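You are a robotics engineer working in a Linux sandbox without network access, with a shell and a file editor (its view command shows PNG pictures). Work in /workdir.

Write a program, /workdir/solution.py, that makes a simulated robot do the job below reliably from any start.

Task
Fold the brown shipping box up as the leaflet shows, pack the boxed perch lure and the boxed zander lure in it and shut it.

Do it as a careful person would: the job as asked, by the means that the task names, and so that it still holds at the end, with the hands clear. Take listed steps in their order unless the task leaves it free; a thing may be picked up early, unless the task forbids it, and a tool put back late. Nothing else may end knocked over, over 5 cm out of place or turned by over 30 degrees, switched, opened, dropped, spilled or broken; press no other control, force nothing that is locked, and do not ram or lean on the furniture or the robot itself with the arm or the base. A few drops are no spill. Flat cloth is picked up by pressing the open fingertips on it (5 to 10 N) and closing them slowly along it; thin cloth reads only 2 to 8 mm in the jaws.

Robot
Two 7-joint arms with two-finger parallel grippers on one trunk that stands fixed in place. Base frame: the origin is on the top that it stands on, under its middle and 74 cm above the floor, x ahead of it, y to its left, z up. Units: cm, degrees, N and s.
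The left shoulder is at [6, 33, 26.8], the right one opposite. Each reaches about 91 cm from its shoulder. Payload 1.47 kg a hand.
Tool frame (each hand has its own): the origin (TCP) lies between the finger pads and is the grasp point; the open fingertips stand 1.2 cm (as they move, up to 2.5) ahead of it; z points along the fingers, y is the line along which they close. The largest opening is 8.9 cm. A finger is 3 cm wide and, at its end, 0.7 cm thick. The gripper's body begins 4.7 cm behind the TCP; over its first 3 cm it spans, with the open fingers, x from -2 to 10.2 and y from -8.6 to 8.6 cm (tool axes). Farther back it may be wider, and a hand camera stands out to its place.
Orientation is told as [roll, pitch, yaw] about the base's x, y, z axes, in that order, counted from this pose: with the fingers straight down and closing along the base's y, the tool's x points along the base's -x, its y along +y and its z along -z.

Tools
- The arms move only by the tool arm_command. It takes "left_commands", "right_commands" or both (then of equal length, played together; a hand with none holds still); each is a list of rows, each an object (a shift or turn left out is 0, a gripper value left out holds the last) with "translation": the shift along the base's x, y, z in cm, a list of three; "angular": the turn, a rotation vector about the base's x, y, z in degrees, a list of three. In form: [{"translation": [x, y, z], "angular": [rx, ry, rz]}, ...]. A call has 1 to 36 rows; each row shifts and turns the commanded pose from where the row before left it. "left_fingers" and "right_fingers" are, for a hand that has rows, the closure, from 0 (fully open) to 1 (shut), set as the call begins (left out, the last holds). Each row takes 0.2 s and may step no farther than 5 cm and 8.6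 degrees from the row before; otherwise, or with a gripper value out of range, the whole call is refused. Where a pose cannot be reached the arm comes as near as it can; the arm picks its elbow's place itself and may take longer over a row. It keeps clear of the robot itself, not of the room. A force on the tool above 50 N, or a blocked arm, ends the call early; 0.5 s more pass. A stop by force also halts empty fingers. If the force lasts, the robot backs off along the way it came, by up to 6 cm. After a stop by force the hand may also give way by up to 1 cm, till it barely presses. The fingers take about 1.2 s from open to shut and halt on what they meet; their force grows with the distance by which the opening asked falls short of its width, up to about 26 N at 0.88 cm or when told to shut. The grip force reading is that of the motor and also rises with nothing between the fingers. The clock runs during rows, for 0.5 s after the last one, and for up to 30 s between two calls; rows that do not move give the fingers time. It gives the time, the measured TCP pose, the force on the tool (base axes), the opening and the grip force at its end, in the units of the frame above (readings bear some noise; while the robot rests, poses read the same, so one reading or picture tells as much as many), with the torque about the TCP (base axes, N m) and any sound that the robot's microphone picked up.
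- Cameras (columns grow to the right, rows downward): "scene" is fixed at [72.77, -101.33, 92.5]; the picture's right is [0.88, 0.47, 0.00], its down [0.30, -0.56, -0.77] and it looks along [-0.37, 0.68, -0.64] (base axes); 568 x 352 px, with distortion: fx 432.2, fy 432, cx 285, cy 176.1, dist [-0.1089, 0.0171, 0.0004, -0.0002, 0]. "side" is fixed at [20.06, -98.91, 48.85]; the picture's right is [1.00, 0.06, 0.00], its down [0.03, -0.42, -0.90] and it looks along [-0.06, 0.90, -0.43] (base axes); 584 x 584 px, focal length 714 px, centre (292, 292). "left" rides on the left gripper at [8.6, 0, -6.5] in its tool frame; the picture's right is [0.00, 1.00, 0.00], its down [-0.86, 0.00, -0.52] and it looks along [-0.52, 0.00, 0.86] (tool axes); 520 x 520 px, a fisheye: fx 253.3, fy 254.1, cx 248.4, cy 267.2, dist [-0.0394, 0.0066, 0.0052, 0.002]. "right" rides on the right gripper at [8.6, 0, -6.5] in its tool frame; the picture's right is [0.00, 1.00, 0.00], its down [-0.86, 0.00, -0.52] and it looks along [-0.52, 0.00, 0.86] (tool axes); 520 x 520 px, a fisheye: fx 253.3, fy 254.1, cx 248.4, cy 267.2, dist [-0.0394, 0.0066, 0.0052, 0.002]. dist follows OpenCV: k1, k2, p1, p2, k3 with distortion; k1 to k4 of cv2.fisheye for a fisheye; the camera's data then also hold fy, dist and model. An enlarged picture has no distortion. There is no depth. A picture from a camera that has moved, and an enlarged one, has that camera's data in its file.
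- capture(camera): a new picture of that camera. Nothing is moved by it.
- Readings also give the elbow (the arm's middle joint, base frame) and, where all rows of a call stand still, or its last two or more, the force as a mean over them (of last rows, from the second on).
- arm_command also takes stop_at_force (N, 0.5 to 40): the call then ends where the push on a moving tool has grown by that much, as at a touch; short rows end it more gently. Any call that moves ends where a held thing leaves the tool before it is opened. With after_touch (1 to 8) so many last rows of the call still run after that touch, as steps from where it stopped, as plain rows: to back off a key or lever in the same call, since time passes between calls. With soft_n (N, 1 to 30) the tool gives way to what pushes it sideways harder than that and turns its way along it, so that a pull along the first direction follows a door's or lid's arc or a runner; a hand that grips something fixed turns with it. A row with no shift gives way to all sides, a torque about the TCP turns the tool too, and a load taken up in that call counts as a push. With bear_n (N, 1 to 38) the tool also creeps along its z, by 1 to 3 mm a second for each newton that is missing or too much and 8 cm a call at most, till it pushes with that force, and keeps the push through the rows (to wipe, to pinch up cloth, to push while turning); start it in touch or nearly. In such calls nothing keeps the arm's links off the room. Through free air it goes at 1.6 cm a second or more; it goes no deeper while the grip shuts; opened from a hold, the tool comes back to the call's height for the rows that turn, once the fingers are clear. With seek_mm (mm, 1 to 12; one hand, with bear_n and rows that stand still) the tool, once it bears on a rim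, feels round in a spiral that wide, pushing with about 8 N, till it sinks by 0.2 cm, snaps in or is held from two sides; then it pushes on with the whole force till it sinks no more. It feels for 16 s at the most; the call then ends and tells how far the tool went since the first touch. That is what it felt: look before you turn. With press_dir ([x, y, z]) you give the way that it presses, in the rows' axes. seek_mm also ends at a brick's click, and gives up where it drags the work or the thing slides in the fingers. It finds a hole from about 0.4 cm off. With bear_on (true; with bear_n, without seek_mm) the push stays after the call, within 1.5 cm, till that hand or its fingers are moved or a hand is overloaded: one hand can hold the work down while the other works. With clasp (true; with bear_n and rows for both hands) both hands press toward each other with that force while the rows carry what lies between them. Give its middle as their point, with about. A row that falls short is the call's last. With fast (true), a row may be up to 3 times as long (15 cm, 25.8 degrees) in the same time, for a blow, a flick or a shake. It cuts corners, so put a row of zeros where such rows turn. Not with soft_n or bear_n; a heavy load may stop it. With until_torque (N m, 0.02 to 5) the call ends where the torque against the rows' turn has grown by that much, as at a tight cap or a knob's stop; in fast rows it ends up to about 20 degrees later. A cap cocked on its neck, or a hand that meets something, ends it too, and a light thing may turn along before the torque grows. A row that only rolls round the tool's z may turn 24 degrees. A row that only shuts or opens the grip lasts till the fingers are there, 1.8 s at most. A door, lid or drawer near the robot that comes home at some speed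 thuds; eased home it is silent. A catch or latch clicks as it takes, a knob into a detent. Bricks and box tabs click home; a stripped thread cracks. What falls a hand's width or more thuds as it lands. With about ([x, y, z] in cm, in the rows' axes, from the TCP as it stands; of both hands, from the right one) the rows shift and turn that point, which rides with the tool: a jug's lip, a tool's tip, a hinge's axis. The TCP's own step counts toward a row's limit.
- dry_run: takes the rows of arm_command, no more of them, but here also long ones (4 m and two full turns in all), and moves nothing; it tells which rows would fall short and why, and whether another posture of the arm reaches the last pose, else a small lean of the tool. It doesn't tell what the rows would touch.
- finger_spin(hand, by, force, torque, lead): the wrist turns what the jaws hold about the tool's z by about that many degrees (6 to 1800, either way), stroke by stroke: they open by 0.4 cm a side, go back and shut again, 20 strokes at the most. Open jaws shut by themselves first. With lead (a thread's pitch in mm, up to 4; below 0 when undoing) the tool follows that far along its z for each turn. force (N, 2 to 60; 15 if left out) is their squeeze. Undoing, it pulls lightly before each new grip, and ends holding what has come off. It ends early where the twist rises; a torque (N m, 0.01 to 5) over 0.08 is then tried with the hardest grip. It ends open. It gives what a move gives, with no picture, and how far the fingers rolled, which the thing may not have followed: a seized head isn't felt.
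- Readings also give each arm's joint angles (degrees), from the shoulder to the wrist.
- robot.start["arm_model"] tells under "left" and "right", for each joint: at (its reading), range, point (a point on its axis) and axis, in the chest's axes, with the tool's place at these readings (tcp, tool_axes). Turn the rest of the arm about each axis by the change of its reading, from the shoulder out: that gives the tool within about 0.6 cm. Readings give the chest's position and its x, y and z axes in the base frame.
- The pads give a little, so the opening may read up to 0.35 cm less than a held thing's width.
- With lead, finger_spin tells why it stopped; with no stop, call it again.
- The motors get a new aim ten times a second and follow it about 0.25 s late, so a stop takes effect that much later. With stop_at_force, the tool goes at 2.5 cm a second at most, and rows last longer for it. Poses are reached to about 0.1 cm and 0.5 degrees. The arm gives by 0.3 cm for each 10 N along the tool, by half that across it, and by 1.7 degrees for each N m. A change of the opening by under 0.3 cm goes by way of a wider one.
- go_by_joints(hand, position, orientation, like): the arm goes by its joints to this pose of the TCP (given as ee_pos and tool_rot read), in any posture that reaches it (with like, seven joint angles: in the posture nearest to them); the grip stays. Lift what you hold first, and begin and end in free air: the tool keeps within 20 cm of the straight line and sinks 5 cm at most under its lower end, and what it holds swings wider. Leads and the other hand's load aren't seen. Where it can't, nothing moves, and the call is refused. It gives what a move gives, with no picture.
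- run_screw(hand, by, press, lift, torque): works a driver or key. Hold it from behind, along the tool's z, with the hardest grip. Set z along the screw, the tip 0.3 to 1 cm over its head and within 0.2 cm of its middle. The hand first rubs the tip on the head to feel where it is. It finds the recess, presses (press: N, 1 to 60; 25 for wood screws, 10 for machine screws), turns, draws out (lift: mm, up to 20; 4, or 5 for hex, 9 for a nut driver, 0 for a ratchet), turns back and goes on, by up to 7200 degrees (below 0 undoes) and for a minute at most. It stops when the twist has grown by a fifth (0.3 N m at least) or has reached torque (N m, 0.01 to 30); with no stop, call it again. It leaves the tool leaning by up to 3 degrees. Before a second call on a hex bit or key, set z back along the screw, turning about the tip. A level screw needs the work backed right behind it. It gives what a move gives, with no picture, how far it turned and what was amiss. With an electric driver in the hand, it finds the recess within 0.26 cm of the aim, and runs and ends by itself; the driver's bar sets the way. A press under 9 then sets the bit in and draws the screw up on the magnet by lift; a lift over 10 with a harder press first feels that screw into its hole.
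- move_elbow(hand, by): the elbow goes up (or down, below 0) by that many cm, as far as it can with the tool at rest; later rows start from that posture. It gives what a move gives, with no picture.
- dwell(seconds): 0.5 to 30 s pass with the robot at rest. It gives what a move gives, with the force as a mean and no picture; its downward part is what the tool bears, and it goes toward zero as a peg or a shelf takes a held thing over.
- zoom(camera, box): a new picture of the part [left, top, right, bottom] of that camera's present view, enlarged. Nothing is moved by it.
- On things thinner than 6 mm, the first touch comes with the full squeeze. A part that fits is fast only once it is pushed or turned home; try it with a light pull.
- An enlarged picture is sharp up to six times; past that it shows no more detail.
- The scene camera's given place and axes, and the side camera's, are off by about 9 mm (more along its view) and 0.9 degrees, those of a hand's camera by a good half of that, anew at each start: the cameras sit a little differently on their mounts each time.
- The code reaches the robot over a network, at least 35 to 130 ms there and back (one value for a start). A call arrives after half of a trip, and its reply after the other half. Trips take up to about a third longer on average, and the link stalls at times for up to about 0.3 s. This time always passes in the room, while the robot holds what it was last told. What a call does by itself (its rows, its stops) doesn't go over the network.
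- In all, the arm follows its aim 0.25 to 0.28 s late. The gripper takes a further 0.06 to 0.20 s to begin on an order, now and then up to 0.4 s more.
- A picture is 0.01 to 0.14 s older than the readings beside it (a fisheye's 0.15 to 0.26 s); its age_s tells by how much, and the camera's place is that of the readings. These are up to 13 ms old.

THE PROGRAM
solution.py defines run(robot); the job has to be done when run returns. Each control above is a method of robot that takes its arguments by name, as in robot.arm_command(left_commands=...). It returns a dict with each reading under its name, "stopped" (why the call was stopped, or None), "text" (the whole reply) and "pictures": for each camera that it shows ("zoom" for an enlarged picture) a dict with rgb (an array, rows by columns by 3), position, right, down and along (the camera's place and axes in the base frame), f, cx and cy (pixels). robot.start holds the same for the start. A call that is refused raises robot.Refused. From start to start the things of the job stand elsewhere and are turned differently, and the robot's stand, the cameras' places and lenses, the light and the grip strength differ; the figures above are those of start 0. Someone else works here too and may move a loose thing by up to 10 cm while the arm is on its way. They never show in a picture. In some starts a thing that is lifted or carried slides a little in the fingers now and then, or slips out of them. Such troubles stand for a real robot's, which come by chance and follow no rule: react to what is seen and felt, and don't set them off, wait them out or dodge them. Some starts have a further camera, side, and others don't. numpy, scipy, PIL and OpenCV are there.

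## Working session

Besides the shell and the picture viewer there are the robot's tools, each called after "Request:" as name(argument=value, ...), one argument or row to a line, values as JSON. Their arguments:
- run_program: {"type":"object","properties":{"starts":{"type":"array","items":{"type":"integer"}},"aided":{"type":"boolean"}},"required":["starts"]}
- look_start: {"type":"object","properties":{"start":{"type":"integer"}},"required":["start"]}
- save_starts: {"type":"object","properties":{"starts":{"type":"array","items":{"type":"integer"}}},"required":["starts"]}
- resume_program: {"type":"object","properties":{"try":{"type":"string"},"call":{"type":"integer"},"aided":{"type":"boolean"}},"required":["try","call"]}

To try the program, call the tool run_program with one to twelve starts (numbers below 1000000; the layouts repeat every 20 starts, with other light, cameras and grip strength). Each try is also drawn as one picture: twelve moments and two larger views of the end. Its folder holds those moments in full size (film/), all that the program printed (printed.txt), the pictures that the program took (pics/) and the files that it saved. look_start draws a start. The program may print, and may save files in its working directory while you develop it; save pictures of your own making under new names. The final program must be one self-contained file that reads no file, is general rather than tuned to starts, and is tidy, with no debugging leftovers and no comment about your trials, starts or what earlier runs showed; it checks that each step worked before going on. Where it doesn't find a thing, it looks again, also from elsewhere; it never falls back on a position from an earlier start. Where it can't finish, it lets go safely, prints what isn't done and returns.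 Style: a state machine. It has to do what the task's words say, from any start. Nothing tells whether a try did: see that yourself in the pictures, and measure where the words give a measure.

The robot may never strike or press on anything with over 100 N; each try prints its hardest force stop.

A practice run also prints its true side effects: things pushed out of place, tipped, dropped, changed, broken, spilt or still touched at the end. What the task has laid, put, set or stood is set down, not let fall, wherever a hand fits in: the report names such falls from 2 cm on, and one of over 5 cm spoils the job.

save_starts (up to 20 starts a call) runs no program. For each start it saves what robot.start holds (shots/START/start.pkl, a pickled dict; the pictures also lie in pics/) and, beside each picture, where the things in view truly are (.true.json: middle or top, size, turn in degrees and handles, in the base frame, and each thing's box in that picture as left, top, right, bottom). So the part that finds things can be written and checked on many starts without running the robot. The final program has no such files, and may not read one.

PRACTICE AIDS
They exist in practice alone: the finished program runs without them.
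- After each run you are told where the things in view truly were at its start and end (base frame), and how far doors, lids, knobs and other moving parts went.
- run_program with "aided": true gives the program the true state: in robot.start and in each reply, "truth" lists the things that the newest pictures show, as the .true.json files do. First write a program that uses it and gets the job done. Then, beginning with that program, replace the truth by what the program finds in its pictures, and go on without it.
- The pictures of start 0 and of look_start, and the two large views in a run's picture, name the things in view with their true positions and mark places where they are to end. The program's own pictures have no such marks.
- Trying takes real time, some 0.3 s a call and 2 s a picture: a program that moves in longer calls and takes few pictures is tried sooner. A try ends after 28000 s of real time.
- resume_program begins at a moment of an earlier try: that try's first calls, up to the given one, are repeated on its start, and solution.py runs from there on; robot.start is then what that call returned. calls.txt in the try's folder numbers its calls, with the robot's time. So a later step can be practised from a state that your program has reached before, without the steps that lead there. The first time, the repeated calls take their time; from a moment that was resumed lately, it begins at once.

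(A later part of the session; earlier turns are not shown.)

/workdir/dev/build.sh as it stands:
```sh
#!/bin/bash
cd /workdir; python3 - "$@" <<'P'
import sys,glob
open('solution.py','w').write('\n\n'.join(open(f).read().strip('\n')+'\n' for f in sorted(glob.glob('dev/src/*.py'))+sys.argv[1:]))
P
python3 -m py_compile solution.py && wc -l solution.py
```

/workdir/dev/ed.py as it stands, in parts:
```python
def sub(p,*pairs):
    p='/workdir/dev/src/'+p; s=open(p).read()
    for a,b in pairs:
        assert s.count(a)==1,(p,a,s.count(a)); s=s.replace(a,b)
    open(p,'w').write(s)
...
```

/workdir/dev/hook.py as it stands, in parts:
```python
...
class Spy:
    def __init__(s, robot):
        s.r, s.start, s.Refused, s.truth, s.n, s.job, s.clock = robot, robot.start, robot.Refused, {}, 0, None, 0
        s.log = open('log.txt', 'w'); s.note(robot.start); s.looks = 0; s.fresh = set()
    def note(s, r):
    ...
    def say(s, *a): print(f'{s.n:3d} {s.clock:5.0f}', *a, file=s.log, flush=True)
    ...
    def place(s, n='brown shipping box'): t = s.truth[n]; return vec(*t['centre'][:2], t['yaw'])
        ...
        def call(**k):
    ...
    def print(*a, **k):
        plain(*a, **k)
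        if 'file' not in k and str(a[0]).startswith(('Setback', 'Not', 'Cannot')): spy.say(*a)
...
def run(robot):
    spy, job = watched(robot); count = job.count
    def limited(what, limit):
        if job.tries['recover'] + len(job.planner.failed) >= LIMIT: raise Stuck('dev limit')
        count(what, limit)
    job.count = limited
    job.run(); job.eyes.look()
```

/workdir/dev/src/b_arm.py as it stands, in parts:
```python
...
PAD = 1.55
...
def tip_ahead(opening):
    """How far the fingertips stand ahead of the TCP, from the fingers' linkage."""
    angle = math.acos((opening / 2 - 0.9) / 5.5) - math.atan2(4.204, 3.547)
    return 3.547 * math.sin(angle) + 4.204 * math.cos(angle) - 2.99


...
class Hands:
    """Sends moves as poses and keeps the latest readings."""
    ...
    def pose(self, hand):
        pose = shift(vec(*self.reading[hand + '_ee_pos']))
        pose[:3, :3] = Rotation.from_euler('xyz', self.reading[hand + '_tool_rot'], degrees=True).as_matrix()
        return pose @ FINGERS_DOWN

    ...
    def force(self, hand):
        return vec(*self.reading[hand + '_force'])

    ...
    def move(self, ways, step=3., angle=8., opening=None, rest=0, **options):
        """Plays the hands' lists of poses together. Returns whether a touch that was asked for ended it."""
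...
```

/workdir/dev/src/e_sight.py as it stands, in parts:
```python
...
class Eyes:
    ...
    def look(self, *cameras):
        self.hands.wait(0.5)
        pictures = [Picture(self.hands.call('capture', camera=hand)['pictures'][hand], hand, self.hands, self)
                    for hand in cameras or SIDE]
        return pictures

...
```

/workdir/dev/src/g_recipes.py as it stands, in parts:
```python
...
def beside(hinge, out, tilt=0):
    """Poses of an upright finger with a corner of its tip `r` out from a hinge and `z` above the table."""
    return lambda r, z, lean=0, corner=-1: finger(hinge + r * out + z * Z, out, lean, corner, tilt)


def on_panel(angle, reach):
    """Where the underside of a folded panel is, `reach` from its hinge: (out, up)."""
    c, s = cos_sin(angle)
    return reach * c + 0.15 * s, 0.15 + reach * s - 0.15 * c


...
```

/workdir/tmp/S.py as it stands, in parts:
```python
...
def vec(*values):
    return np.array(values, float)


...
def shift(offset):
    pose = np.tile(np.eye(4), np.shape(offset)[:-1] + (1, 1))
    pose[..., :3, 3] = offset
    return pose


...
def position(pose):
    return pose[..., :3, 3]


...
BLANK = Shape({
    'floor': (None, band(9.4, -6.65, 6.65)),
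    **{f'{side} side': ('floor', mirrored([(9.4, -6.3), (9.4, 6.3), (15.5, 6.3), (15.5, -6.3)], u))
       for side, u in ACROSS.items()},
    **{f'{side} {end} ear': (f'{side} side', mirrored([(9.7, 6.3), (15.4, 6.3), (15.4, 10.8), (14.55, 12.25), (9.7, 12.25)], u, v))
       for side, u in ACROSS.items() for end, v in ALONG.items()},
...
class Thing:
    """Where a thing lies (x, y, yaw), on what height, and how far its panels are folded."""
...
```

Request:
run_program(
  starts=[15,0,10,5],
  aided=true,
)

```text
start 15: the program crashed; ended at 3 s after 1 calls; force stops 0; side effects: none; picture: runs/046_start15/film.png
truly, at the start (base frame, cm): brown shipping box middle [33.1, 11.2, 0.2], turned 95.0 degrees; boxed perch lure middle [35.6, 51.5, 1.9], turned 107.0 degrees; brown shipping box inside top [33.0, 11.2, 0.3], turned 95.0 degrees; boxed zander lure middle [27.4, 48.9, 1.9], turned 107.0 degrees; brown shipping box left front ear middle [43.4, -0.4, 0.2], turned to -0.0 degrees (shut 90.0, open 0.0); order board middle [28.2, 49.1, 0.6], turned 107.0 degrees; brown shipping box wall top middle [46.2, 12.3, 0.2], turned to -0.0 degrees (shut 90.0, open 0.0); brown shipping box front wall middle [42.8, 12.0, 0.2], turned to -0.0 degrees (shut 90.0, open 0.0); brown shipping box inner wall middle [49.5, 12.6, 0.2], turned to -0.0 degrees (shut 90.0, open 0.0); brown shipping box left side middle [34.2, -1.2, 0.2], turned to -0.0 degrees (shut 90.0, open 0.0); brown shipping box right front ear middle [41.3, 24.4, 0.2], turned to -0.0 degrees (shut 90.0, open 0.0); boxed roach lure middle [19.2, 46.3, 1.9], turned 107.0 degrees; brown shipping box right side middle [32.1, 23.6, 0.2], turned to -0.0 degrees (shut 90.0, open 0.0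); brown shipping box left back ear middle [25.0, -2.0, 0.2], turned to 0.0 degrees (shut 90.0, open 0.0); brown shipping box back wall middle [23.4, 10.3, 0.2], turned to -0.0 degrees (shut 90.0, open 0.0); brown shipping box right back ear middle [22.8, 22.8, 0.2], turned to 0.0 degrees (shut 90.0, open 0.0)
truly, at the end (base frame, cm): brown shipping box middle [33.1, 11.2, 0.2], turned 95.0 degrees; boxed perch lure middle [35.6, 51.5, 1.9], turned 107.0 degrees; brown shipping box inside top [33.0, 11.2, 0.3], turned 95.0 degrees; boxed zander lure middle [27.4, 48.9, 1.9], turned 107.0 degrees; brown shipping box left front ear middle [43.4, -0.4, 0.2], turned to -0.0 degrees (shut 90.0, open 0.0); brown shipping box wall top middle [46.2, 12.3, 0.2], turned to -0.0 degrees (shut 90.0, open 0.0); brown shipping box front wall middle [42.8, 12.0, 0.2], turned to -0.0 degrees (shut 90.0, open 0.0); brown shipping box inner wall middle [49.5, 12.6, 0.2], turned to -0.0 degrees (shut 90.0, open 0.0); brown shipping box right front ear middle [41.3, 24.4, 0.2], turned to -0.0 degrees (shut 90.0, open 0.0); brown shipping box left side middle [34.2, -1.2, 0.2], turned to -0.0 degrees (shut 90.0, open 0.0); brown shipping box right side middle [32.1, 23.6, 0.2], turned to -0.0 degrees (shut 90.0, open 0.0); brown shipping box right back ear middle [22.8, 22.8, 0.2], turned to 0.0 degrees (shut 90.0, open 0.0); brown shipping box left back ear middle [25.0, -2.0, 0.2], turned to 0.0 degrees (shut 90.0, open 0.0); order board middle [28.2, 49.1, 0.6], turned 107.0 degrees; brown shipping box back wall middle [23.4, 10.3, 0.2], turned to -0.0 degrees (shut 90.0, open 0.0); boxed roach lure middle [19.2, 46.3, 1.9], turned 107.0 degrees
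truly, parts that move: brown shipping box left front ear turns from 90 (shut) to 0 (open) degrees: -0 at the start, -0 to -0 on the way, -0 at the end; brown shipping box wall top turns from 90 (shut) to 0 (open) degrees: -0 at the start, -0 to -0 on the way, -0 at the end; brown shipping box front wall turns from 90 (shut) to 0 (open) degrees: -0 at the start, -0 to -0 on the way, -0 at the end; brown shipping box inner wall turns from 90 (shut) to 0 (open) degrees: -0 at the start, -0 to -0 on the way, -0 at the end; brown shipping box left side turns from 90 (shut) to 0 (open) degrees: -0 at the start, -0 to -0 on the way, -0 at the end; brown shipping box right front ear turns from 90 (shut) to 0 (open) degrees: -0 at the start, -0 to -0 on the way, -0 at the end; brown shipping box right side turns from 90 (shut) to 0 (open) degrees: -0 at the start, -0 to -0 on the way, -0 at the end; brown shipping box left back ear turns from 90 (shut) to 0 (open) degrees: 0 at the start, 0 to 0 on the way, 0 at the end
Traceback (most recent call last):
ValueError: not enough values to unpack (expected 2, got 0)

During handling of the above exception, another exception occurred:

Traceback (most recent call last):
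  File "solution.py", line 1798, in run
    job.run(); job.eyes.look()
    ~~~~~~~^^
  File "solution.py", line 1500, in run
    state = state()
  File "solution.py", line 1530, in survey
    self.approach(self.planner.cast([partial(stand_by, pose=left, helper=right)], TABLE, ['left']))
    ~~~~~~~~~~~~~^^^^^^^^^^^^^^^^^^^^^^^^^^^^^^^^^^^^^^^^^^^^^^^^^^^^^^^^^^^^^^^^^^^^^^^^^^^^^^^^^^
  File "solution.py", line 1699, in approach
    travel(self.hands, *leg)
    ~~~~~~^^^^^^^^^^^^^^^^^^
  File "solution.py", line 446, in travel
    hands.jump(hand, legs[0], pose if len(legs) == 1 else None)
    ~~~~~~~~~~^^^^^^^^^^^^^^^^^^^^^^^^^^^^^^^^^^^^^^^^^^^^^^^^^
  File "solution.py", line 348, in jump
    reply = self.call('go_by_joints', hand=hand, position=position(pose).tolist(),
  File "solution.py", line 312, in call
    reply = getattr(self.robot, tool)(**arguments)
  File "solution.py", line 1743, in call
    frame = np.linalg.inv(s.frame) if hasattr(s, 'frame') else np.eye(4)
            ~~~~~~~~~~~~~^^^^^^^^^
numpy.linalg.LinAlgError: 0-dimensional array given. Array must be at least two-dimensional

start 0: the program crashed; ended at 4 s after 1 calls; force stops 0; side effects: none; picture: runs/046_start0/film.png
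truly, at the start (base frame, cm): brown shipping box middle [17.8, -16.6, 0.2], turned 180.0 degrees; boxed perch lure middle [24.7, 21.2, 1.9], turned 1.0 degrees; brown shipping box inside top [17.8, -16.7, 0.3], turned 180.0 degrees; boxed zander lure middle [24.5, 29.8, 1.9], turned 1.0 degrees; brown shipping box left front ear middle [30.3, -7.3, 0.2], turned to -0.0 degrees (shut 90.0, open 0.0); brown shipping box left side middle [30.2, -16.6, 0.2], turned to -0.0 degrees (shut 90.0, open 0.0); brown shipping box left back ear middle [30.2, -25.9, 0.2], turned to 0.0 degrees (shut 90.0, open 0.0); brown shipping box front wall middle [17.8, -6.8, 0.2], turned to -0.0 degrees (shut 90.0, open 0.0); brown shipping box wall top middle [17.8, -3.5, 0.2], turned to 0.0 degrees (shut 90.0, open 0.0); brown shipping box inner wall middle [17.8, -0.1, 0.2], turned to 0.0 degrees (shut 90.0, open 0.0); brown shipping box back wall middle [17.8, -26.3, 0.2], turned to -0.0 degrees (shut 90.0, open 0.0); boxed roach lure middle [24.4, 38.4, 1.9], turned 1.0 degrees; brown shipping box left lid wing middle [28.9, -35.8, 0.2], turned to 0.0 degrees (shut 90.0, open 0.0); order board middle [24.6, 29.0, 0.6], turned 1.0 degrees; brown shipping box right front ear middle [5.4, -7.3, 0.2], turned to -0.0 degrees (shut 90.0, open 0.0); brown shipping box lid middle [17.7, -35.5, 0.2], turned to -0.0 degrees (shut 90.0, open 0.0)
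truly, at the end (base frame, cm): brown shipping box middle [17.8, -16.6, 0.2], turned 180.0 degrees; boxed perch lure middle [24.7, 21.2, 1.9], turned 1.0 degrees; brown shipping box inside top [17.8, -16.7, 0.3], turned 180.0 degrees; boxed zander lure middle [24.5, 29.8, 1.9], turned 1.0 degrees; brown shipping box left front ear middle [30.3, -7.3, 0.2], turned to -0.0 degrees (shut 90.0, open 0.0); brown shipping box left side middle [30.2, -16.6, 0.2], turned to -0.0 degrees (shut 90.0, open 0.0); brown shipping box left back ear middle [30.2, -25.9, 0.2], turned to 0.0 degrees (shut 90.0, open 0.0); order board middle [24.6, 29.0, 0.6], turned 1.0 degrees; boxed roach lure middle [24.4, 38.4, 1.9], turned 1.0 degrees; brown shipping box front wall middle [17.8, -6.8, 0.2], turned to -0.0 degrees (shut 90.0, open 0.0); brown shipping box wall top middle [17.8, -3.5, 0.2], turned to 0.0 degrees (shut 90.0, open 0.0); brown shipping box inner wall middle [17.8, -0.1, 0.2], turned to 0.0 degrees (shut 90.0, open 0.0); brown shipping box back wall middle [17.8, -26.3, 0.2], turned to -0.0 degrees (shut 90.0, open 0.0); brown shipping box left lid wing middle [28.9, -35.8, 0.2], turned to 0.0 degrees (shut 90.0, open 0.0); brown shipping box right front ear middle [5.4, -7.3, 0.2], turned to -0.0 degrees (shut 90.0, open 0.0); brown shipping box lid middle [17.7, -35.5, 0.2], turned to -0.0 degrees (shut 90.0, open 0.0)
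truly, parts that move: brown shipping box left front ear turns from 90 (shut) to 0 (open) degrees: -0 at the start, -0 to -0 on the way, -0 at the end; brown shipping box left side turns from 90 (shut) to 0 (open) degrees: -0 at the start, -0 to -0 on the way, -0 at the end; brown shipping box left back ear turns from 90 (shut) to 0 (open) degrees: 0 at the start, 0 to 0 on the way, 0 at the end; brown shipping box front wall turns from 90 (shut) to 0 (open) degrees: -0 at the start, -0 to -0 on the way, -0 at the end; brown shipping box wall top turns from 90 (shut) to 0 (open) degrees: 0 at the start, 0 to 0 on the way, 0 at the end; brown shipping box inner wall turns from 90 (shut) to 0 (open) degrees: 0 at the start, 0 to 0 on the way, 0 at the end; brown shipping box back wall turns from 90 (shut) to 0 (open) degrees: -0 at the start, -0 to -0 on the way, -0 at the end; brown shipping box left lid wing turns from 90 (shut) to 0 (open) degrees: 0 at the start, 0 to 0 on the way, 0 at the end
Traceback (most recent call last):
ValueError: not enough values to unpack (expected 2, got 0)

During handling of the above exception, another exception occurred:

Traceback (most recent call last):
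  File "solution.py", line 1798, in run
    job.run(); job.eyes.look()
    ~~~~~~~^^
  File "solution.py", line 1500, in run
    state = state()
  File "solution.py", line 1530, in survey
    self.approach(self.planner.cast([partial(stand_by, pose=left, helper=right)], TABLE, ['left']))
    ~~~~~~~~~~~~~^^^^^^^^^^^^^^^^^^^^^^^^^^^^^^^^^^^^^^^^^^^^^^^^^^^^^^^^^^^^^^^^^^^^^^^^^^^^^^^^^^
  File "solution.py", line 1699, in approach
    travel(self.hands, *leg)
    ~~~~~~^^^^^^^^^^^^^^^^^^
  File "solution.py", line 446, in travel
    hands.jump(hand, legs[0], pose if len(legs) == 1 else None)
    ~~~~~~~~~~^^^^^^^^^^^^^^^^^^^^^^^^^^^^^^^^^^^^^^^^^^^^^^^^^
  File "solution.py", line 348, in jump
    reply = self.call('go_by_joints', hand=hand, position=position(pose).tolist(),
  File "solution.py", line 312, in call
    reply = getattr(self.robot, tool)(**arguments)
  File "solution.py", line 1743, in call
    frame = np.linalg.inv(s.frame) if hasattr(s, 'frame') else np.eye(4)
            ~~~~~~~~~~~~~^^^^^^^^^
numpy.linalg.LinAlgError: 0-dimensional array given. Array must be at least two-dimensional

start 10: the program crashed; ended at 3 s after 1 calls; force stops 0; side effects: none; picture: runs/046_start10/film.png
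truly, at the start (base frame, cm): brown shipping box middle [8.3, 15.3, 0.2], turned 92.0 degrees; boxed perch lure middle [17.6, 53.5, 1.9], turned 84.0 degrees; brown shipping box inside top [8.1, 15.3, 0.3], turned 92.0 degrees; boxed zander lure middle [9.0, 54.3, 1.9], turned 84.0 degrees; boxed roach lure middle [0.5, 55.2, 1.9], turned 84.0 degrees; order board middle [9.8, 54.3, 0.6], turned 84.0 degrees; brown shipping box inner wall middle [24.7, 15.8, 0.2], turned to -0.0 degrees (shut 90.0, open 0.0); brown shipping box left front ear middle [17.9, 3.1, 0.2], turned to -0.0 degrees (shut 90.0, open 0.0); brown shipping box wall top middle [21.4, 15.7, 0.2], turned to -0.0 degrees (shut 90.0, open 0.0); brown shipping box front wall middle [18.0, 15.6, 0.2], turned to -0.0 degrees (shut 90.0, open 0.0); brown shipping box left side middle [8.7, 2.8, 0.2], turned to -0.0 degrees (shut 90.0, open 0.0); brown shipping box right front ear middle [17.1, 28.0, 0.2], turned to -0.0 degrees (shut 90.0, open 0.0)
truly, at the end (base frame, cm): brown shipping box middle [8.3, 15.3, 0.2], turned 92.0 degrees; boxed perch lure middle [17.6, 53.5, 1.9], turned 84.0 degrees; brown shipping box inside top [8.1, 15.3, 0.3], turned 92.0 degrees; boxed zander lure middle [9.0, 54.3, 1.9], turned 84.0 degrees; brown shipping box inner wall middle [24.7, 15.8, 0.2], turned to -0.0 degrees (shut 90.0, open 0.0); brown shipping box wall top middle [21.4, 15.7, 0.2], turned to -0.0 degrees (shut 90.0, open 0.0); brown shipping box front wall middle [18.0, 15.6, 0.2], turned to -0.0 degrees (shut 90.0, open 0.0); brown shipping box right front ear middle [17.1, 28.0, 0.2], turned to -0.0 degrees (shut 90.0, open 0.0); brown shipping box left front ear middle [17.9, 3.1, 0.2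], turned to -0.0 degrees (shut 90.0, open 0.0); brown shipping box right side middle [7.9, 27.7, 0.2], turned to -0.0 degrees (shut 90.0, open 0.0); brown shipping box left side middle [8.7, 2.8, 0.2], turned to -0.0 degrees (shut 90.0, open 0.0)
truly, parts that move: brown shipping box inner wall turns from 90 (shut) to 0 (open) degrees: -0 at the start, -0 to -0 on the way, -0 at the end; brown shipping box left front ear turns from 90 (shut) to 0 (open) degrees: -0 at the start, -0 to -0 on the way, -0 at the end; brown shipping box wall top turns from 90 (shut) to 0 (open) degrees: -0 at the start, -0 to -0 on the way, -0 at the end; brown shipping box front wall turns from 90 (shut) to 0 (open) degrees: -0 at the start, -0 to -0 on the way, -0 at the end; brown shipping box left side turns from 90 (shut) to 0 (open) degrees: -0 at the start, -0 to -0 on the way, -0 at the end; brown shipping box right front ear turns from 90 (shut) to 0 (open) degrees: -0 at the start, -0 to -0 on the way, -0 at the end; brown shipping box right side turns from 90 (shut) to 0 (open) degrees: -0 at the start, -0 to -0 on the way, -0 at the end
Traceback (most recent call last):
ValueError: not enough values to unpack (expected 2, got 0)

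During handling of the above exception, another exception occurred:

Traceback (most recent call last):
  File "solution.py", line 1798, in run
    job.run(); job.eyes.look()
    ~~~~~~~^^
  File "solution.py", line 1500, in run
    state = state()
  File "solution.py", line 1530, in survey
    self.approach(self.planner.cast([partial(stand_by, pose=left, helper=right)], TABLE, ['left']))
    ~~~~~~~~~~~~~^^^^^^^^^^^^^^^^^^^^^^^^^^^^^^^^^^^^^^^^^^^^^^^^^^^^^^^^^^^^^^^^^^^^^^^^^^^^^^^^^^
  File "solution.py", line 1699, in approach
    travel(self.hands, *leg)
    ~~~~~~^^^^^^^^^^^^^^^^^^
  File "solution.py", line 446, in travel
    hands.jump(hand, legs[0], pose if len(legs) == 1 else None)
    ~~~~~~~~~~^^^^^^^^^^^^^^^^^^^^^^^^^^^^^^^^^^^^^^^^^^^^^^^^^
  File "solution.py", line 348, in jump
    reply = self.call('go_by_joints', hand=hand, position=position(pose).tolist(),
  File "solution.py", line 312, in call
    reply = getattr(self.robot, tool)(**arguments)
  File "solution.py", line 1743, in call
    frame = np.linalg.inv(s.frame) if hasattr(s, 'frame') else np.eye(4)
            ~~~~~~~~~~~~~^^^^^^^^^
numpy.linalg.LinAlgError: 0-dimensional array given. Array must be at least two-dimensional

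start 5: the program crashed; ended at 4 s after 1 calls; force stops 0; side effects: none; picture: runs/046_start5/film.png
truly, at the start (base frame, cm): brown shipping box middle [9.3, -15.2, 0.2], turned -4.0 degrees; boxed perch lure middle [10.5, -51.1, 1.9], turned -87.0 degrees; brown shipping box inside top [9.3, -15.0, 0.3], turned -4.0 degrees; boxed zander lure middle [19.1, -50.7, 1.9], turned -87.0 degrees; shipping box leaflet middle [52.6, -19.9, 13.3], turned -91.0 degrees; order board middle [18.3, -50.7, 0.6], turned -87.0 degrees; brown shipping box right back ear middle [22.3, -6.8, 0.2], turned to 0.0 degrees (shut 90.0, open 0.0); boxed roach lure middle [27.7, -50.2, 1.9], turned -87.0 degrees; brown shipping box right lid wing middle [21.7, 3.3, 0.2], turned to 0.0 degrees (shut 90.0, open 0.0); brown shipping box right side middle [21.7, -16.0, 0.2], turned to -0.0 degrees (shut 90.0, open 0.0); brown shipping box inner wall middle [8.2, -31.6, 0.2], turned to 0.0 degrees (shut 90.0, open 0.0); brown shipping box right front ear middle [21.1, -25.3, 0.2], turned to -0.0 degrees (shut 90.0, open 0.0); brown shipping box wall top middle [8.4, -28.3, 0.2], turned to 0.0 degrees (shut 90.0, open 0.0)
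truly, at the end (base frame, cm): brown shipping box middle [9.3, -15.2, 0.2], turned -4.0 degrees; boxed perch lure middle [10.5, -51.1, 1.9], turned -87.0 degrees; brown shipping box inside top [9.3, -15.0, 0.3], turned -4.0 degrees; boxed zander lure middle [19.1, -50.7, 1.9], turned -87.0 degrees; order board middle [18.3, -50.7, 0.6], turned -87.0 degrees; boxed roach lure middle [27.7, -50.2, 1.9], turned -87.0 degrees; brown shipping box right lid wing middle [21.7, 3.3, 0.2], turned to 0.0 degrees (shut 90.0, open 0.0); brown shipping box inner wall middle [8.2, -31.6, 0.2], turned to 0.0 degrees (shut 90.0, open 0.0); brown shipping box right back ear middle [22.3, -6.8, 0.2], turned to 0.0 degrees (shut 90.0, open 0.0); shipping box leaflet middle [52.6, -19.9, 13.3], turned -91.0 degrees; brown shipping box wall top middle [8.4, -28.3, 0.2], turned to 0.0 degrees (shut 90.0, open 0.0); brown shipping box lid flap middle [11.1, 12.4, 0.2], turned to -0.0 degrees (shut 90.0, open 0.0); brown shipping box lid middle [10.6, 3.7, 0.2], turned to -0.0 degrees (shut 90.0, open 0.0)
truly, parts that move: brown shipping box right back ear turns from 90 (shut) to 0 (open) degrees: 0 at the start, 0 to 0 on the way, 0 at the end; brown shipping box right lid wing turns from 90 (shut) to 0 (open) degrees: 0 at the start, 0 to 0 on the way, 0 at the end; brown shipping box right side turns from 90 (shut) to 0 (open) degrees: -0 at the start, -0 to -0 on the way, -0 at the end; brown shipping box inner wall turns from 90 (shut) to 0 (open) degrees: 0 at the start, 0 to 0 on the way, 0 at the end; brown shipping box right front ear turns from 90 (shut) to 0 (open) degrees: -0 at the start, -0 to -0 on the way, -0 at the end; brown shipping box wall top turns from 90 (shut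) to 0 (open) degrees: 0 at the start, 0 to 0 on the way, 0 at the end; brown shipping box lid flap turns from 90 (shut) to 0 (open) degrees: -0 at the start, -0 to -0 on the way, -0 at the end; brown shipping box lid turns from 90 (shut) to 0 (open) degrees: -0 at the start, -0 to -0 on the way, -0 at the end
Traceback (most recent call last):
ValueError: not enough values to unpack (expected 2, got 0)

During handling of the above exception, another exception occurred:

Traceback (most recent call last):
  File "solution.py", line 1798, in run
    job.run(); job.eyes.look()
    ~~~~~~~^^
  File "solution.py", line 1500, in run
    state = state()
  File "solution.py", line 1530, in survey
    self.approach(self.planner.cast([partial(stand_by, pose=left, helper=right)], TABLE, ['left']))
    ~~~~~~~~~~~~~^^^^^^^^^^^^^^^^^^^^^^^^^^^^^^^^^^^^^^^^^^^^^^^^^^^^^^^^^^^^^^^^^^^^^^^^^^^^^^^^^^
  File "solution.py", line 1699, in approach
    travel(self.hands, *leg)
    ~~~~~~^^^^^^^^^^^^^^^^^^
  File "solution.py", line 446, in travel
    hands.jump(hand, legs[0], pose if len(legs) == 1 else None)
    ~~~~~~~~~~^^^^^^^^^^^^^^^^^^^^^^^^^^^^^^^^^^^^^^^^^^^^^^^^^
  File "solution.py", line 348, in jump
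    reply = self.call('go_by_joints', hand=hand, position=position(pose).tolist(),
  File "solution.py", line 312, in call
    reply = getattr(self.robot, tool)(**arguments)
  File "solution.py", line 1743, in call
    frame = np.linalg.inv(s.frame) if hasattr(s, 'frame') else np.eye(4)
            ~~~~~~~~~~~~~^^^^^^^^^
numpy.linalg.LinAlgError: 0-dimensional array given. Array must be at least two-dimensional
```

```bash
cd /workdir/dev; python3 - <<'E'
from ed import *
sub('/workdir/dev/hook.py',
 ("s.looks = 0; s.fresh = set()","s.looks = 0; s.frame = np.eye(4)"),
 ("frame = np.linalg.inv(s.frame) if hasattr(s, 'frame') else np.eye(4)","frame = np.linalg.inv(s.frame)"),
 ("    job.run(); job.eyes.look()","""    try: job.run(); job.eyes.look()
    except Exception:
        import traceback; spy.say(traceback.format_exc()); print('CRASH', traceback.format_exc()[-500:])"""))
E
cat ed.py; tail -5 hook.py; cd ..; dev/build.sh dev/hook.py
```

```text
def sub(p,*pairs):
    p='/workdir/dev/src/'+p; s=open(p).read()
    for a,b in pairs:
        assert s.count(a)==1,(p,a,s.count(a)); s=s.replace(a,b)
    open(p,'w').write(s)
def between(p,start,end,new):
    p='/workdir/dev/src/'+p; s=open(p).read(); i=s.index(start); j=s.index(end,i) if end else len(s)
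    open(p,'w').write(s[:i]+new+s[j:])
    def limited(what, limit):
        if job.tries['recover'] + len(job.planner.failed) >= LIMIT: raise Stuck('dev limit')
        count(what, limit)
    job.count = limited
    job.run(); job.eyes.look()
1798 solution.pyTraceback (most recent call last):
  File "<stdin>", line 2, in <module>
  File "/workdir/dev/ed.py", line 2, in sub
    p='/workdir/dev/src/'+p; s=open(p).read()
                               ~~~~^^^
FileNotFoundError: [Errno 2] No such file or directory: '/workdir/dev/src//workdir/dev/hook.py'
```

```bash
cd /workdir/dev; python3 - <<'E'
from ed import *
sub('../hook.py',
 ("s.looks = 0; s.fresh = set()","s.looks = 0; s.frame = np.eye(4)"),
 ("frame = np.linalg.inv(s.frame) if hasattr(s, 'frame') else np.eye(4)","frame = np.linalg.inv(s.frame)"),
 ("    job.run(); job.eyes.look()","""    try: job.run(); job.eyes.look()
    except Exception:
        import traceback; spy.say(traceback.format_exc()); print('CRASH', traceback.format_exc()[-500:])"""))
E
tail -5 hook.py; cd ..; dev/build.sh dev/hook.py
```

```text
        count(what, limit)
    job.count = limited
    try: job.run(); job.eyes.look()
    except Exception:
        import traceback; spy.say(traceback.format_exc()); print('CRASH', traceback.format_exc()[-500:])
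1800 solution.py
```

Request:
run_program(
  starts=[15],
  aided=true,
)

```text
start 15: the program ran to its end; ended at 162 s after 76 calls; force stops 0; side effects: none; picture: runs/047_start15/film.png
truly, at the start (base frame, cm): brown shipping box middle [33.1, 11.2, 0.2], turned 95.0 degrees; boxed perch lure middle [35.6, 51.5, 1.9], turned 107.0 degrees; brown shipping box inside top [33.0, 11.2, 0.3], turned 95.0 degrees; boxed zander lure middle [27.4, 48.9, 1.9], turned 107.0 degrees; brown shipping box left front ear middle [43.4, -0.4, 0.2], turned to -0.0 degrees (shut 90.0, open 0.0); order board middle [28.2, 49.1, 0.6], turned 107.0 degrees; brown shipping box wall top middle [46.2, 12.3, 0.2], turned to -0.0 degrees (shut 90.0, open 0.0); brown shipping box front wall middle [42.8, 12.0, 0.2], turned to -0.0 degrees (shut 90.0, open 0.0); brown shipping box inner wall middle [49.5, 12.6, 0.2], turned to -0.0 degrees (shut 90.0, open 0.0); brown shipping box left side middle [34.2, -1.2, 0.2], turned to -0.0 degrees (shut 90.0, open 0.0); brown shipping box right front ear middle [41.3, 24.4, 0.2], turned to -0.0 degrees (shut 90.0, open 0.0); boxed roach lure middle [19.2, 46.3, 1.9], turned 107.0 degrees; brown shipping box right side middle [32.1, 23.6, 0.2], turned to -0.0 degrees (shut 90.0, open 0.0); brown shipping box left back ear middle [25.0, -2.0, 0.2], turned to 0.0 degrees (shut 90.0, open 0.0); brown shipping box back wall middle [23.4, 10.3, 0.2], turned to -0.0 degrees (shut 90.0, open 0.0); brown shipping box right back ear middle [22.8, 22.8, 0.2], turned to 0.0 degrees (shut 90.0, open 0.0)
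truly, at the end (base frame, cm): brown shipping box middle [33.5, 11.4, 0.2], turned 95.0 degrees; boxed perch lure middle [35.6, 51.5, 1.9], turned 107.0 degrees; brown shipping box inside top [33.3, 11.4, 0.3], turned 95.0 degrees; boxed zander lure middle [27.4, 48.9, 1.9], turned 107.0 degrees; brown shipping box left side middle [34.2, 1.8, 3.2], turned to 85.7 degrees (shut 90.0, open 0.0); brown shipping box right side middle [32.5, 23.6, 1.2], turned to 19.9 degrees (shut 90.0, open 0.0); brown shipping box left back ear middle [25.2, 0.1, 3.1], turned to -17.7 degrees (shut 90.0, open 0.0); brown shipping box left front ear middle [43.4, 1.6, 3.1], turned to -17.7 degrees (shut 90.0, open 0.0); brown shipping box right back ear middle [23.3, 22.9, 1.2], turned to 0.1 degrees (shut 90.0, open 0.0); brown shipping box right front ear middle [41.7, 24.3, 1.2], turned to 0.0 degrees (shut 90.0, open 0.0); brown shipping box back wall middle [23.8, 10.6, 0.2], turned to 0.0 degrees (shut 90.0, open 0.0); brown shipping box front wall middle [43.2, 12.1, 0.2], turned to 0.0 degrees (shut 90.0, open 0.0); brown shipping box wall top middle [46.5, 12.4, 0.2], turned to -0.0 degrees (shut 90.0, open 0.0); brown shipping box inner wall middle [49.9, 12.7, 0.2], turned to -0.0 degrees (shut 90.0, open 0.0); brown shipping box left lid wing middle [15.2, -1.3, 0.2], turned to 0.0 degrees (shut 90.0, open 0.0); brown shipping box right lid wing middle [13.4, 21.0, 0.2], turned to 0.0 degrees (shut 90.0, open 0.0)
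truly, parts that move: brown shipping box left front ear turns from 90 (shut) to 0 (open) degrees: -0 at the start, -39.9 to -0 on the way, -17.7 at the end; brown shipping box wall top turns from 90 (shut) to 0 (open) degrees: -0 at the start, -0 to -0 on the way, -0 at the end; brown shipping box front wall turns from 90 (shut) to 0 (open) degrees: -0 at the start, -0 to -0 on the way, 0 at the end; brown shipping box inner wall turns from 90 (shut) to 0 (open) degrees: -0 at the start, -0 to -0 on the way, -0 at the end; brown shipping box left side turns from 90 (shut) to 0 (open) degrees: -0 at the start, -0 to 150 on the way, 85.7 at the end; brown shipping box right front ear turns from 90 (shut) to 0 (open) degrees: -0 at the start, -0 to -0 on the way, 0 at the end; brown shipping box right side turns from 90 (shut) to 0 (open) degrees: -0 at the start, -0 to 19.9 on the way, 19.9 at the end; brown shipping box left back ear turns from 90 (shut) to 0 (open) degrees: 0 at the start, -39.9 to 0 on the way, -17.7 at the end
11 PLAY crease raise the left side [2] right .. at [33.  11.2 94.8] score 6.6 cpu 10
    measure ls 87/86 | [33.3 11.2 95. ] lbe=-18 lfe=-18 ls=86
Done: raise the left side.
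35 PLAY crease raise the right side [0] left !. at [33.2 11.3 94.7] score 5.4 cpu 14
Setback: the box was not found.
Setback: the box was not found.
Setback: the box was not found.
Setback: the box was not found.
Cannot go on: dev limit.
Not done: fold the right front ear in; fold the right back ear in; fold the left front ear in; fold the left back ear in; fold the front wall; crease the right wing; crease the left wing; crease the flap; raise the back wall; pack the perch lure; pack the zander lure; shut the lid.
```

```bash
cd /workdir/runs/047_start15; cat log.txt | cut -c1-220; ls
```

```text
  1     3 go_  l* tip[39.2 32.  28. ] F[-0.8  0.9 -0.7] o8.9 q[-32 -35  29 134  12  75  63] dq2 
  2     5 go_  l* tip[33.  19.  30.2] F[0.2 0.1 0.8] o8.9 q[ -4 -38  23 133  14  83  12] dq1 
  3     9 go_  r* tip[ 33.  -19.   30.2] F[-0.8 -0.5  0.3] o8.9 q[ -5 -38  23 133  14  83  12] dq1 
  4    10 dwe  
  6    10 look1 [33.1 11.2 95. ] 
  7    14 go_  l* tip[30.5 15.2 30.1] F[-0.8 -0.3 -0.3] o8.9 q[  19  -19    0  123   20   96 -136] dq0 
  8    18 go_  r* tip[ 30.5 -15.3  30.1] F[ 0.5  0.  -0.1] o8.9 q[  -7  -21   22  122   24  100 -143] dq4 
  9    19 dwe  
 11    19 look2 [33.1 11.2 95. ] 
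 11    19 PLAY crease raise the left side [2] right .. at [33.  11.2 94.8] score 6.6 cpu 10
 12    30 arm  l* tip[ 4.1  2.7 29. ] F[-0.7 -0.2  0.9] o0.0 r* tip[-25.9   5.2  29. ] F[-0.2 -0.6  0.3] o0.0 
 13    36 go_  r* tip[-18.6   0.   10.1] F[ 0.4 -0.4  0.9] o0.0 q[ 22   3  16 131   8  60 117] dq16 
 14    40 go_  l* tip[ 4.2 -2.9 11.9] F[-0.4  0.7 -0.9] o0.0 q[ 23  -7   3 138   8  61  26] dq3 
 15    41 dwe  
 17    41 look3 [33.1 11.2 95. ] 
 17    41 track box moved [ 0.1 -0.   0.1] error [-0.  -0.1 -0.1] quality 0.87 248 
 18    42 arm  l* tip[ 4.2 -3.  11.9] F[0.3 0.6 0.6] o0.0 r* tip[-18.5  -0.2  10.3] F[-0.  -0.1 -0.4] o0.0 
 19    47 arm stop_at_force=6  l* tip[ 4.2 -0.3  1.2] F[ 1.  -0.5 -1.2] o0.0 
 20    50 arm bear_n=22  l* tip[ 4.2 -0.4  0.6] F[ 3.7  7.5 22.1] o0.0 
 21    51 dwe  l* tip[ 4.1 -0.4  0.6] F[ 4.5  7.4 21. ] o0.0 
 22    51 look4 [33.2 11.2 95. ] 
 22    51 track box moved [ 0.  -0.1 -0.3] error [-0.1 -0.1 -0.3] quality 0.75 110 
 23    56 arm stop_at_force=6  l tip[ 4.1 -0.4  0.6] F[ 4.2  7.7 20.4] o0.0 r* tip[-18.   -0.    0.7] F[ 0.7 -1.2 -0.6] o0.0 
 24    58 arm stop_at_force=2  l tip[ 4.1 -0.4  0.6] F[ 3.4  6.  21. ] o0.0 r* tip[-18.1  -0.1   0.1] F[0.2 0.4 0. ] o0.0  right joints allow a turn about the tool's z of: [60.0, -340.0] stopped in row 8 (right hand): th
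 25    60 arm  l tip[ 4.1 -0.4  0.6] F[ 4.3  7.5 21.1] o0.0 r* tip[-17.   -0.1   0.1] F[-2.4 -0.3  0.4] o0.0 
 26    62 arm  l tip[ 4.1 -0.4  0.6] F[ 2.9  6.  22.5] o0.0 r* tip[-17.   -0.1   0.1] F[-9.7  1.9  4.8] o0.0 
 27    63 arm  l tip[ 4.1 -0.5  0.6] F[ 4.   6.5 22. ] o0.0 r* tip[-17.   -0.1   0.1] F[-11.8   0.    2.8] o0.0 
 28    67 arm  l tip[ 4.2 -0.5  0.6] F[ 4.8  5.2 22.9] o0.0 r* tip[-14.6  -0.1   4.9] F[-7.3  0.7  4. ] o0.0 
 29    72 arm  l tip[ 4.2 -0.5  0.6] F[ 5.5  4.6 22.4] o0.0 r* tip[-7.3 -0.   2.5] F[-11.7   6.5  14.3] o0.0 
 30    77 dwe  l* tip[ 4.2 -0.5  0.6] F[ 5.7  4.2 21.7] o0.0 r* tip[-7.1 -0.   2.3] F[-7.   3.5  8.6] o0.0 
 31    81 arm  l tip[ 4.2 -0.6  0.6] F[ 4.6  3.6 21.1] o0.0 r* tip[-13.9   0.   12.2] F[-0.3  0.   0.4] o0.0 
 32    82 arm  l* tip[ 4.4 -2.8 11.2] F[ 0.2 -0.3 -0.6] o0.0 
 33    83 dwe  
 35    83 look5 [33.3 11.2 95. ] lbe=-18 lfe=-18 ls=86
 35    83 track box moved [0.1 0.2 0.1] error [-0.1  0.1 -0.2] quality 0.83 271 
 35    83 measure ls 87/86
 35    83 PLAY crease raise the right side [0] left !. at [33.2 11.3 94.7] score 5.4 cpu 14
 36    89 go_  l* tip[  7.5 -26.2  25. ] F[0.3 0.6 0.2] o0.0 q[-29 -15  38 140 -72   6 -44] dq2 
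 37    91 go_  l* tip[18.6  0.   9.9] F[-0.3 -0.6  1. ] o0.0 q[ -82  -22   76  140 -152  -49 -112] dq3 
 38    92 go_  r* tip[-7.1 -0.  12.1] F[ 0.2 -0.3 -0.9] o0.0 q[ 30   0  20 133  10  40 128] dq21 
 39    93 dwe  
 41    93 look6 [33.3 11.2 95. ] lbe=-18 lfe=-18 ls=86
 41    93 track box moved [-0.1 -0.1  0. ] error [-0.2 -0.  -0.3] quality 0.65 277 
 42    95 arm  l* tip[18.3  0.  10. ] F[-1.   0.5  0.2] o0.0 r* tip[-7.2  0.1 12.1] F[ 0.1 -0.4  0.3] o0.0 
 43   100 arm stop_at_force=6  r* tip[-5.3  0.2  1.2] F[ 0.6  0.3 -0.4] o0.0 
 44   102 arm bear_n=22  r* tip[-5.1  0.1  0.5] F[-6.3  7.2 23.8] o0.0 
 45   104 dwe  r* tip[-5.1  0.1  0.5] F[-5.7  7.  22.9] o0.0 
 46   104 look7 [33.4 11.4 95. ] lbe=-18 lfe=-18 ls=86
 46   104 track box moved [0.1 0.  0.1] error [-0.2 -0.2 -0.2] quality 0.62 121 
 47   108 arm stop_at_force=6  l* tip[17.8  0.   0.7] F[ 0.7  0.7 -0.2] o0.0 r tip[-5.1  0.   0.5] F[-5.3  5.1 23.1] o0.0 
 48   111 arm stop_at_force=2  l* tip[17.8  0.  -0. ] F[ 0.6 -1.8  0.3] o0.0 r tip[-5.1  0.   0.5] F[-5.4  5.3 22. ] o0.0  left joints allow a turn about the tool's z of: [90.0, -330.0] stopped in row 9 (left hand): the 
 49   113 arm  l* tip[17.1  0.1  0. ] F[8.5 1.7 2.1] o0.0 r tip[-5.1  0.   0.5] F[-4.3  5.4 22.6] o0.0 
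 50   114 arm  l* tip[17.1  0.1  0. ] F[12.   1.4  5. ] o0.0 r tip[-5.1 -0.   0.5] F[-5.1  5.2 23. ] o0.0 
 51   119 arm  l* tip[14.4 -0.   5. ] F[ 0.4 -0.2  0.4] o0.0 r tip[-5.1 -0.1  0.5] F[-5.8  4.  21.5] o0.0 
 52   124 arm  l* tip[ 6.7 -0.   1.7] F[0.1 0.2 0. ] o0.0 r tip[-5.1 -0.1  0.5] F[-5.4  4.1 21.8] o0.0 
 53   128 dwe  r* tip[-5.1 -0.1  0.5] F[-4.5  3.8 22.4] o0.0 
 54   132 arm  l* tip[13.9  0.  12.1] F[-0.4 -1.  -0.6] o0.0 r tip[-5.1 -0.1  0.5] F[-4.1  3.5 21.6] o0.0 
 55   134 arm  r* tip[-7.3  0.  11.1] F[ 0.8  0.  -0.2] o0.0 
 56   135 dwe  
 58   135 look8 [33.5 11.4 95. ] lbe=-18 lfe=-18 ls=86 rs=20
 58   135 track box moved [0. 0. 0.] error [-0.3 -0.2 -0.2] quality 0.22 295 BIG
 58   135 Setback: the box was not found.
 59   139 dwe  
 60   140 arm  l* tip[13.9 -0.  14.5] F[ 0.1  0.1 -0.5] o0.0 
 61   142 arm  r* tip[-7.4  0.1 14.6] F[0.  0.  0.2] o0.0 
 62   143 dwe  
 64   143 look9 [33.5 11.4 95. ] lbe=-18 lfe=-18 ls=86 rs=20
 64   143 track box moved [0. 0. 0.] error [-0.3 -0.2 -0.2] quality 0.21 337 BIG
 64   143 Setback: the box was not found.
 65   148 dwe  
 66   149 dwe  
 68   149 look10 [33.5 11.4 95. ] lbe=-18 lfe=-18 ls=86 rs=20
 68   149 track box moved [0. 0. 0.] error [-0.3 -0.2 -0.2] quality 0.21 337 BIG
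 68   149 Setback: the box was not found.
 69   154 dwe  
 70   156 dwe  
 72   156 look11 [33.5 11.4 95. ] lbe=-18 lfe=-18 ls=86 rs=20
 72   156 track box moved [0. 0. 0.] error [-0.3 -0.2 -0.2] quality 0.22 337 BIG
 72   156 Setback: the box was not found.
 72   156 Cannot go on: dev limit.
 73   161 dwe  
 73   161 Not done: fold the right front ear in; fold the right back ear in; fold the left front ear in; fold the left back ear in; fold the front wall; crease the right wing; crease the left wing; crease the flap; raise
 74   162 dwe  
 76   162 look12 [33.5 11.4 95. ] lbe=-18 lfe=-18 ls=86 rs=20
calls.txt
film
film.png
log.txt
look001.pkl
look002.pkl
look003.pkl
look004.pkl
look005.pkl
look006.pkl
look007.pkl
look008.pkl
look009.pkl
look010.pkl
look011.pkl
look012.pkl
pics
printed.txt
solution.py
```

```bash
cd /workdir/runs/047_start15; sed -n 47,52p calls.txt | cut -c1-700; cat ../../dev/f5.py | head -60; ls film
```

```text
47 108.3 s arm_command
48 110.7 s arm_command
49 112.9 s arm_command
50 114.1 s arm_command
51 118.9 s arm_command
52 123.9 s arm_command
def catch(w,h,hinge,out,L,push):
    b=w.b; O=w.D(*out,0); H=w.P(*hinge,0)
    R=frame_zx(-Z,O); tip=A(0,0,2.42)-1.55*R.T@O
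    def at(r,z,lean=0):
        Q=rot(np.cross(Z,O),lean)@R
        return H+O*r+Z*z-Q@tip,Q
    cur=lambda:((b.cmd[h][0]+R@tip-H)@O,(b.cmd[h][0]+R@tip)[2])
    def st(t): w.log(t,h,tip); b.look(); b.state()
    b.goto(h,*at(L+1.5,10)); b.move({h:[at(L+0.8,0.6)]},fingers={h:1},hold=2)
    b.move({h:[at(L+0.8,-0.9)]},step=0.1,stop_at_force=2); w.log('down',h,tip); z0=cur()[1]
    b.move({h:[at(L-0.2,z0-0.03)]},step=0.2,hold=2); w.log('edge',h,tip)
    for i in range(4):
        f=b.force(h)@O
        if f>push-1.5: break
        b.by(h,-O*np.clip((push-f)/25,0.1,0.5),step=0.2,hold=2); w.log('edge',h,tip)
    r=cur()[0]
    return at,st,lambda a,d=0:at((r+d)*cs(a)[0]+0.15*cs(a)[1],z0+0.15+(r+d)*cs(a)[1]-0.15*cs(a)[0])
def lift5(w,h,hinge,out,L,top,dwell=4,push=12):
    b=w.b; at,st,arc=catch(w,h,hinge,out,L,push); r2=0.7*L
    b.move({h:[arc(a) for a in np.r_[2:25:2.]]},hold=2); st('a24')
    b.move({h:[arc(a,0.25*(a-24)/32) for a in np.r_[27:57:3.]]},hold=2); st('a56')
    arc=lambda a,l=0:at(r2*cs(a)[0]+0.15*cs(a)[1],0.15+r2*cs(a)[1]-0.15*cs(a)[0],l)
    b.move({h:[at(0.45*L,0.72*L),at(0.25*L,r2),arc(90)]+[arc(a,8*(a-90)/(top-90)) for a in np.linspace(100,top,7)]},step=0.6)
    b.note(b.r.dwell(seconds=dwell)); st('top')
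    b.move({h:[arc(a) for a in np.linspace(top-10,80,6)]+[at(2.5,5),at(2.5,10)]},step=1.5); st('rel')
def back5(w,h,lid=45):
    b=w.b; at,st,arc=catch(w,h,(0,6.65),(0,1),18.55,7)
    d=lambda a:-0.5*min(a,45)/45
    b.move({h:[arc(a,d(a)) for a in np.r_[1:11:1.,11.5:26:1.5]]},hold=2); st('a25')
    b.move({h:[arc(a,d(a)) for a in np.r_[27:42:2.]]},hold=2); st('a41')
    b.move({h:[arc(a,d(a)) for a in np.r_[43:60:2.]]},hold=2); st('a59')
    b.move({h:[at(8,14.3),at(5,14.3),at(2,14.5)]},step=0.8,hold=2); st('a80')
    b.move({h:[at(-0.3,14.5)]},step=0.8,hold=2); st('a90')
    b.note(b.r.dwell(seconds=4)); st('dw')
    b.move({h:[at(6,14),at(14,12),at(14,24)]},step=2,hold=2); st('rel')
00_0s.png
01_14s.png
02_30s.png
03_41s.png
04_56s.png
05_67s.png
06_89s.png
07_102s.png
08_114s.png
09_132s.png
10_148s.png
11_162s.png
```

View /workdir/runs/047_start15/film.png

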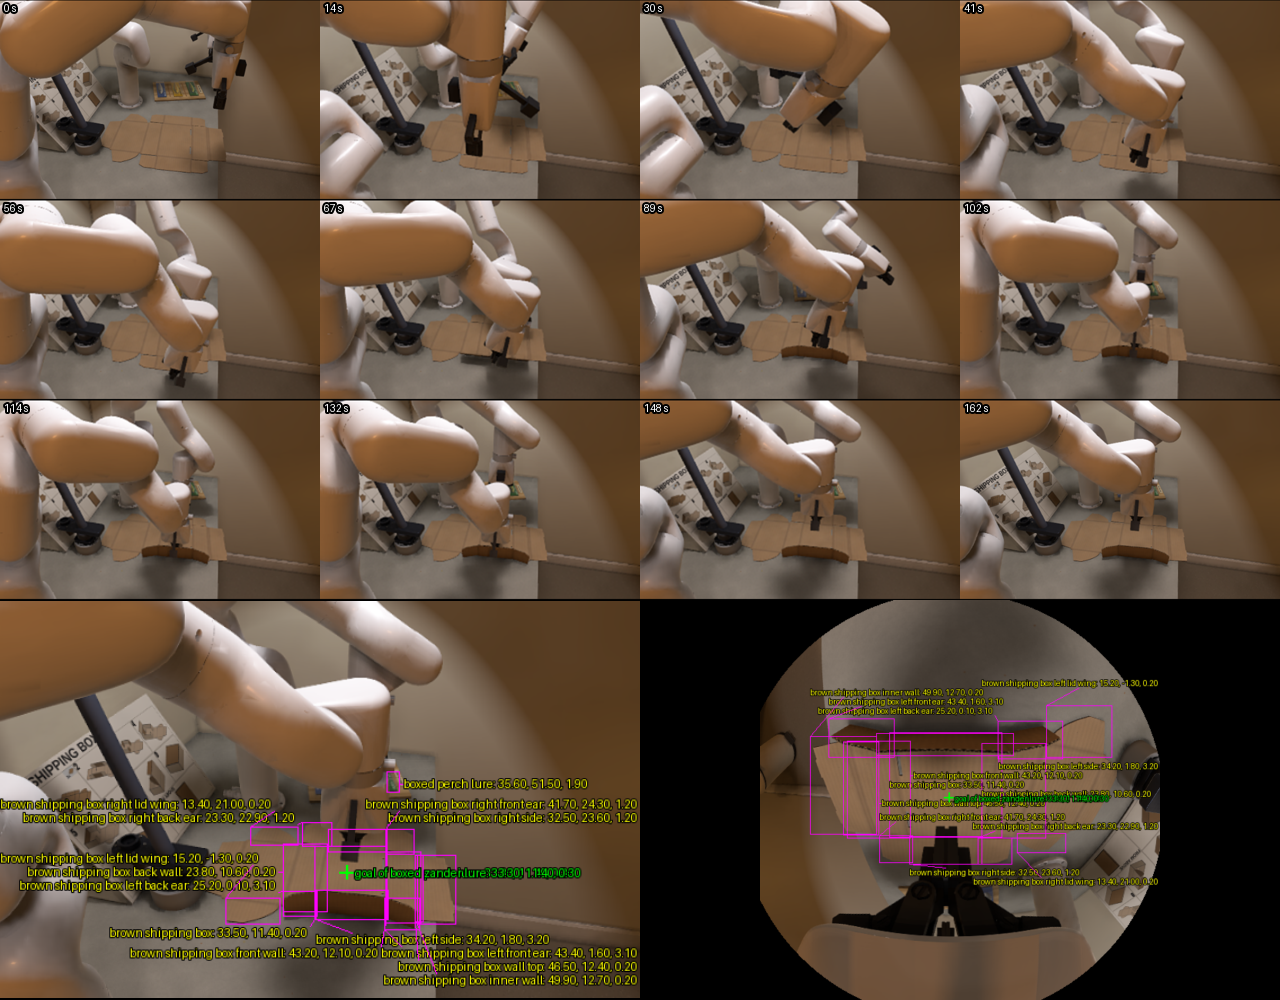

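```bash
cd /workdir; cat > dev/x1.py <<'E'
def run(robot):
    spy = Spy(robot); hands = Hands(spy); box = Thing('box', BLANK, vec(33.2, 11.3, 94.7)); spy.frame = box.pose
    at = beside(9.4 * X, X); r = 5.76; table = 0
    hands.aim['left'] = box.pose @ at(r, -0.03)
    radius = r
    angles = np.degrees(np.r_[0.21:2.6:0.21, 2.85:radius:0.33] / radius)
    arc = [on_panel(angle, radius + 0.25 * max(angle - 24, 0) / 32) for angle in angles[angles < 56]]
    for i in range(0, len(arc), 2):
        hands.move({'left': [box.pose @ at(r, z) for r, z in arc[i:i + 2]]}, rest=2)
        hands.call('capture', camera='right')
        print(np.round(angles[i + 1] if i + 1 < len(angles) else 0), np.round(arc[min(i + 1, len(arc) - 1)], 2), box.pose[:3, :3].T @ hands.force('left'), np.round(position(np.linalg.inv(box.pose) @ hands.pose('left') @ shift(vec(-PAD, 0, tip_ahead(0)))) - 9.4 * X, 2).tolist(), spy.angles().get('right side'), spy.place().tolist())
E
dev/build.sh dev/hook.py dev/x1.py
```

```text
1813 solution.py
```

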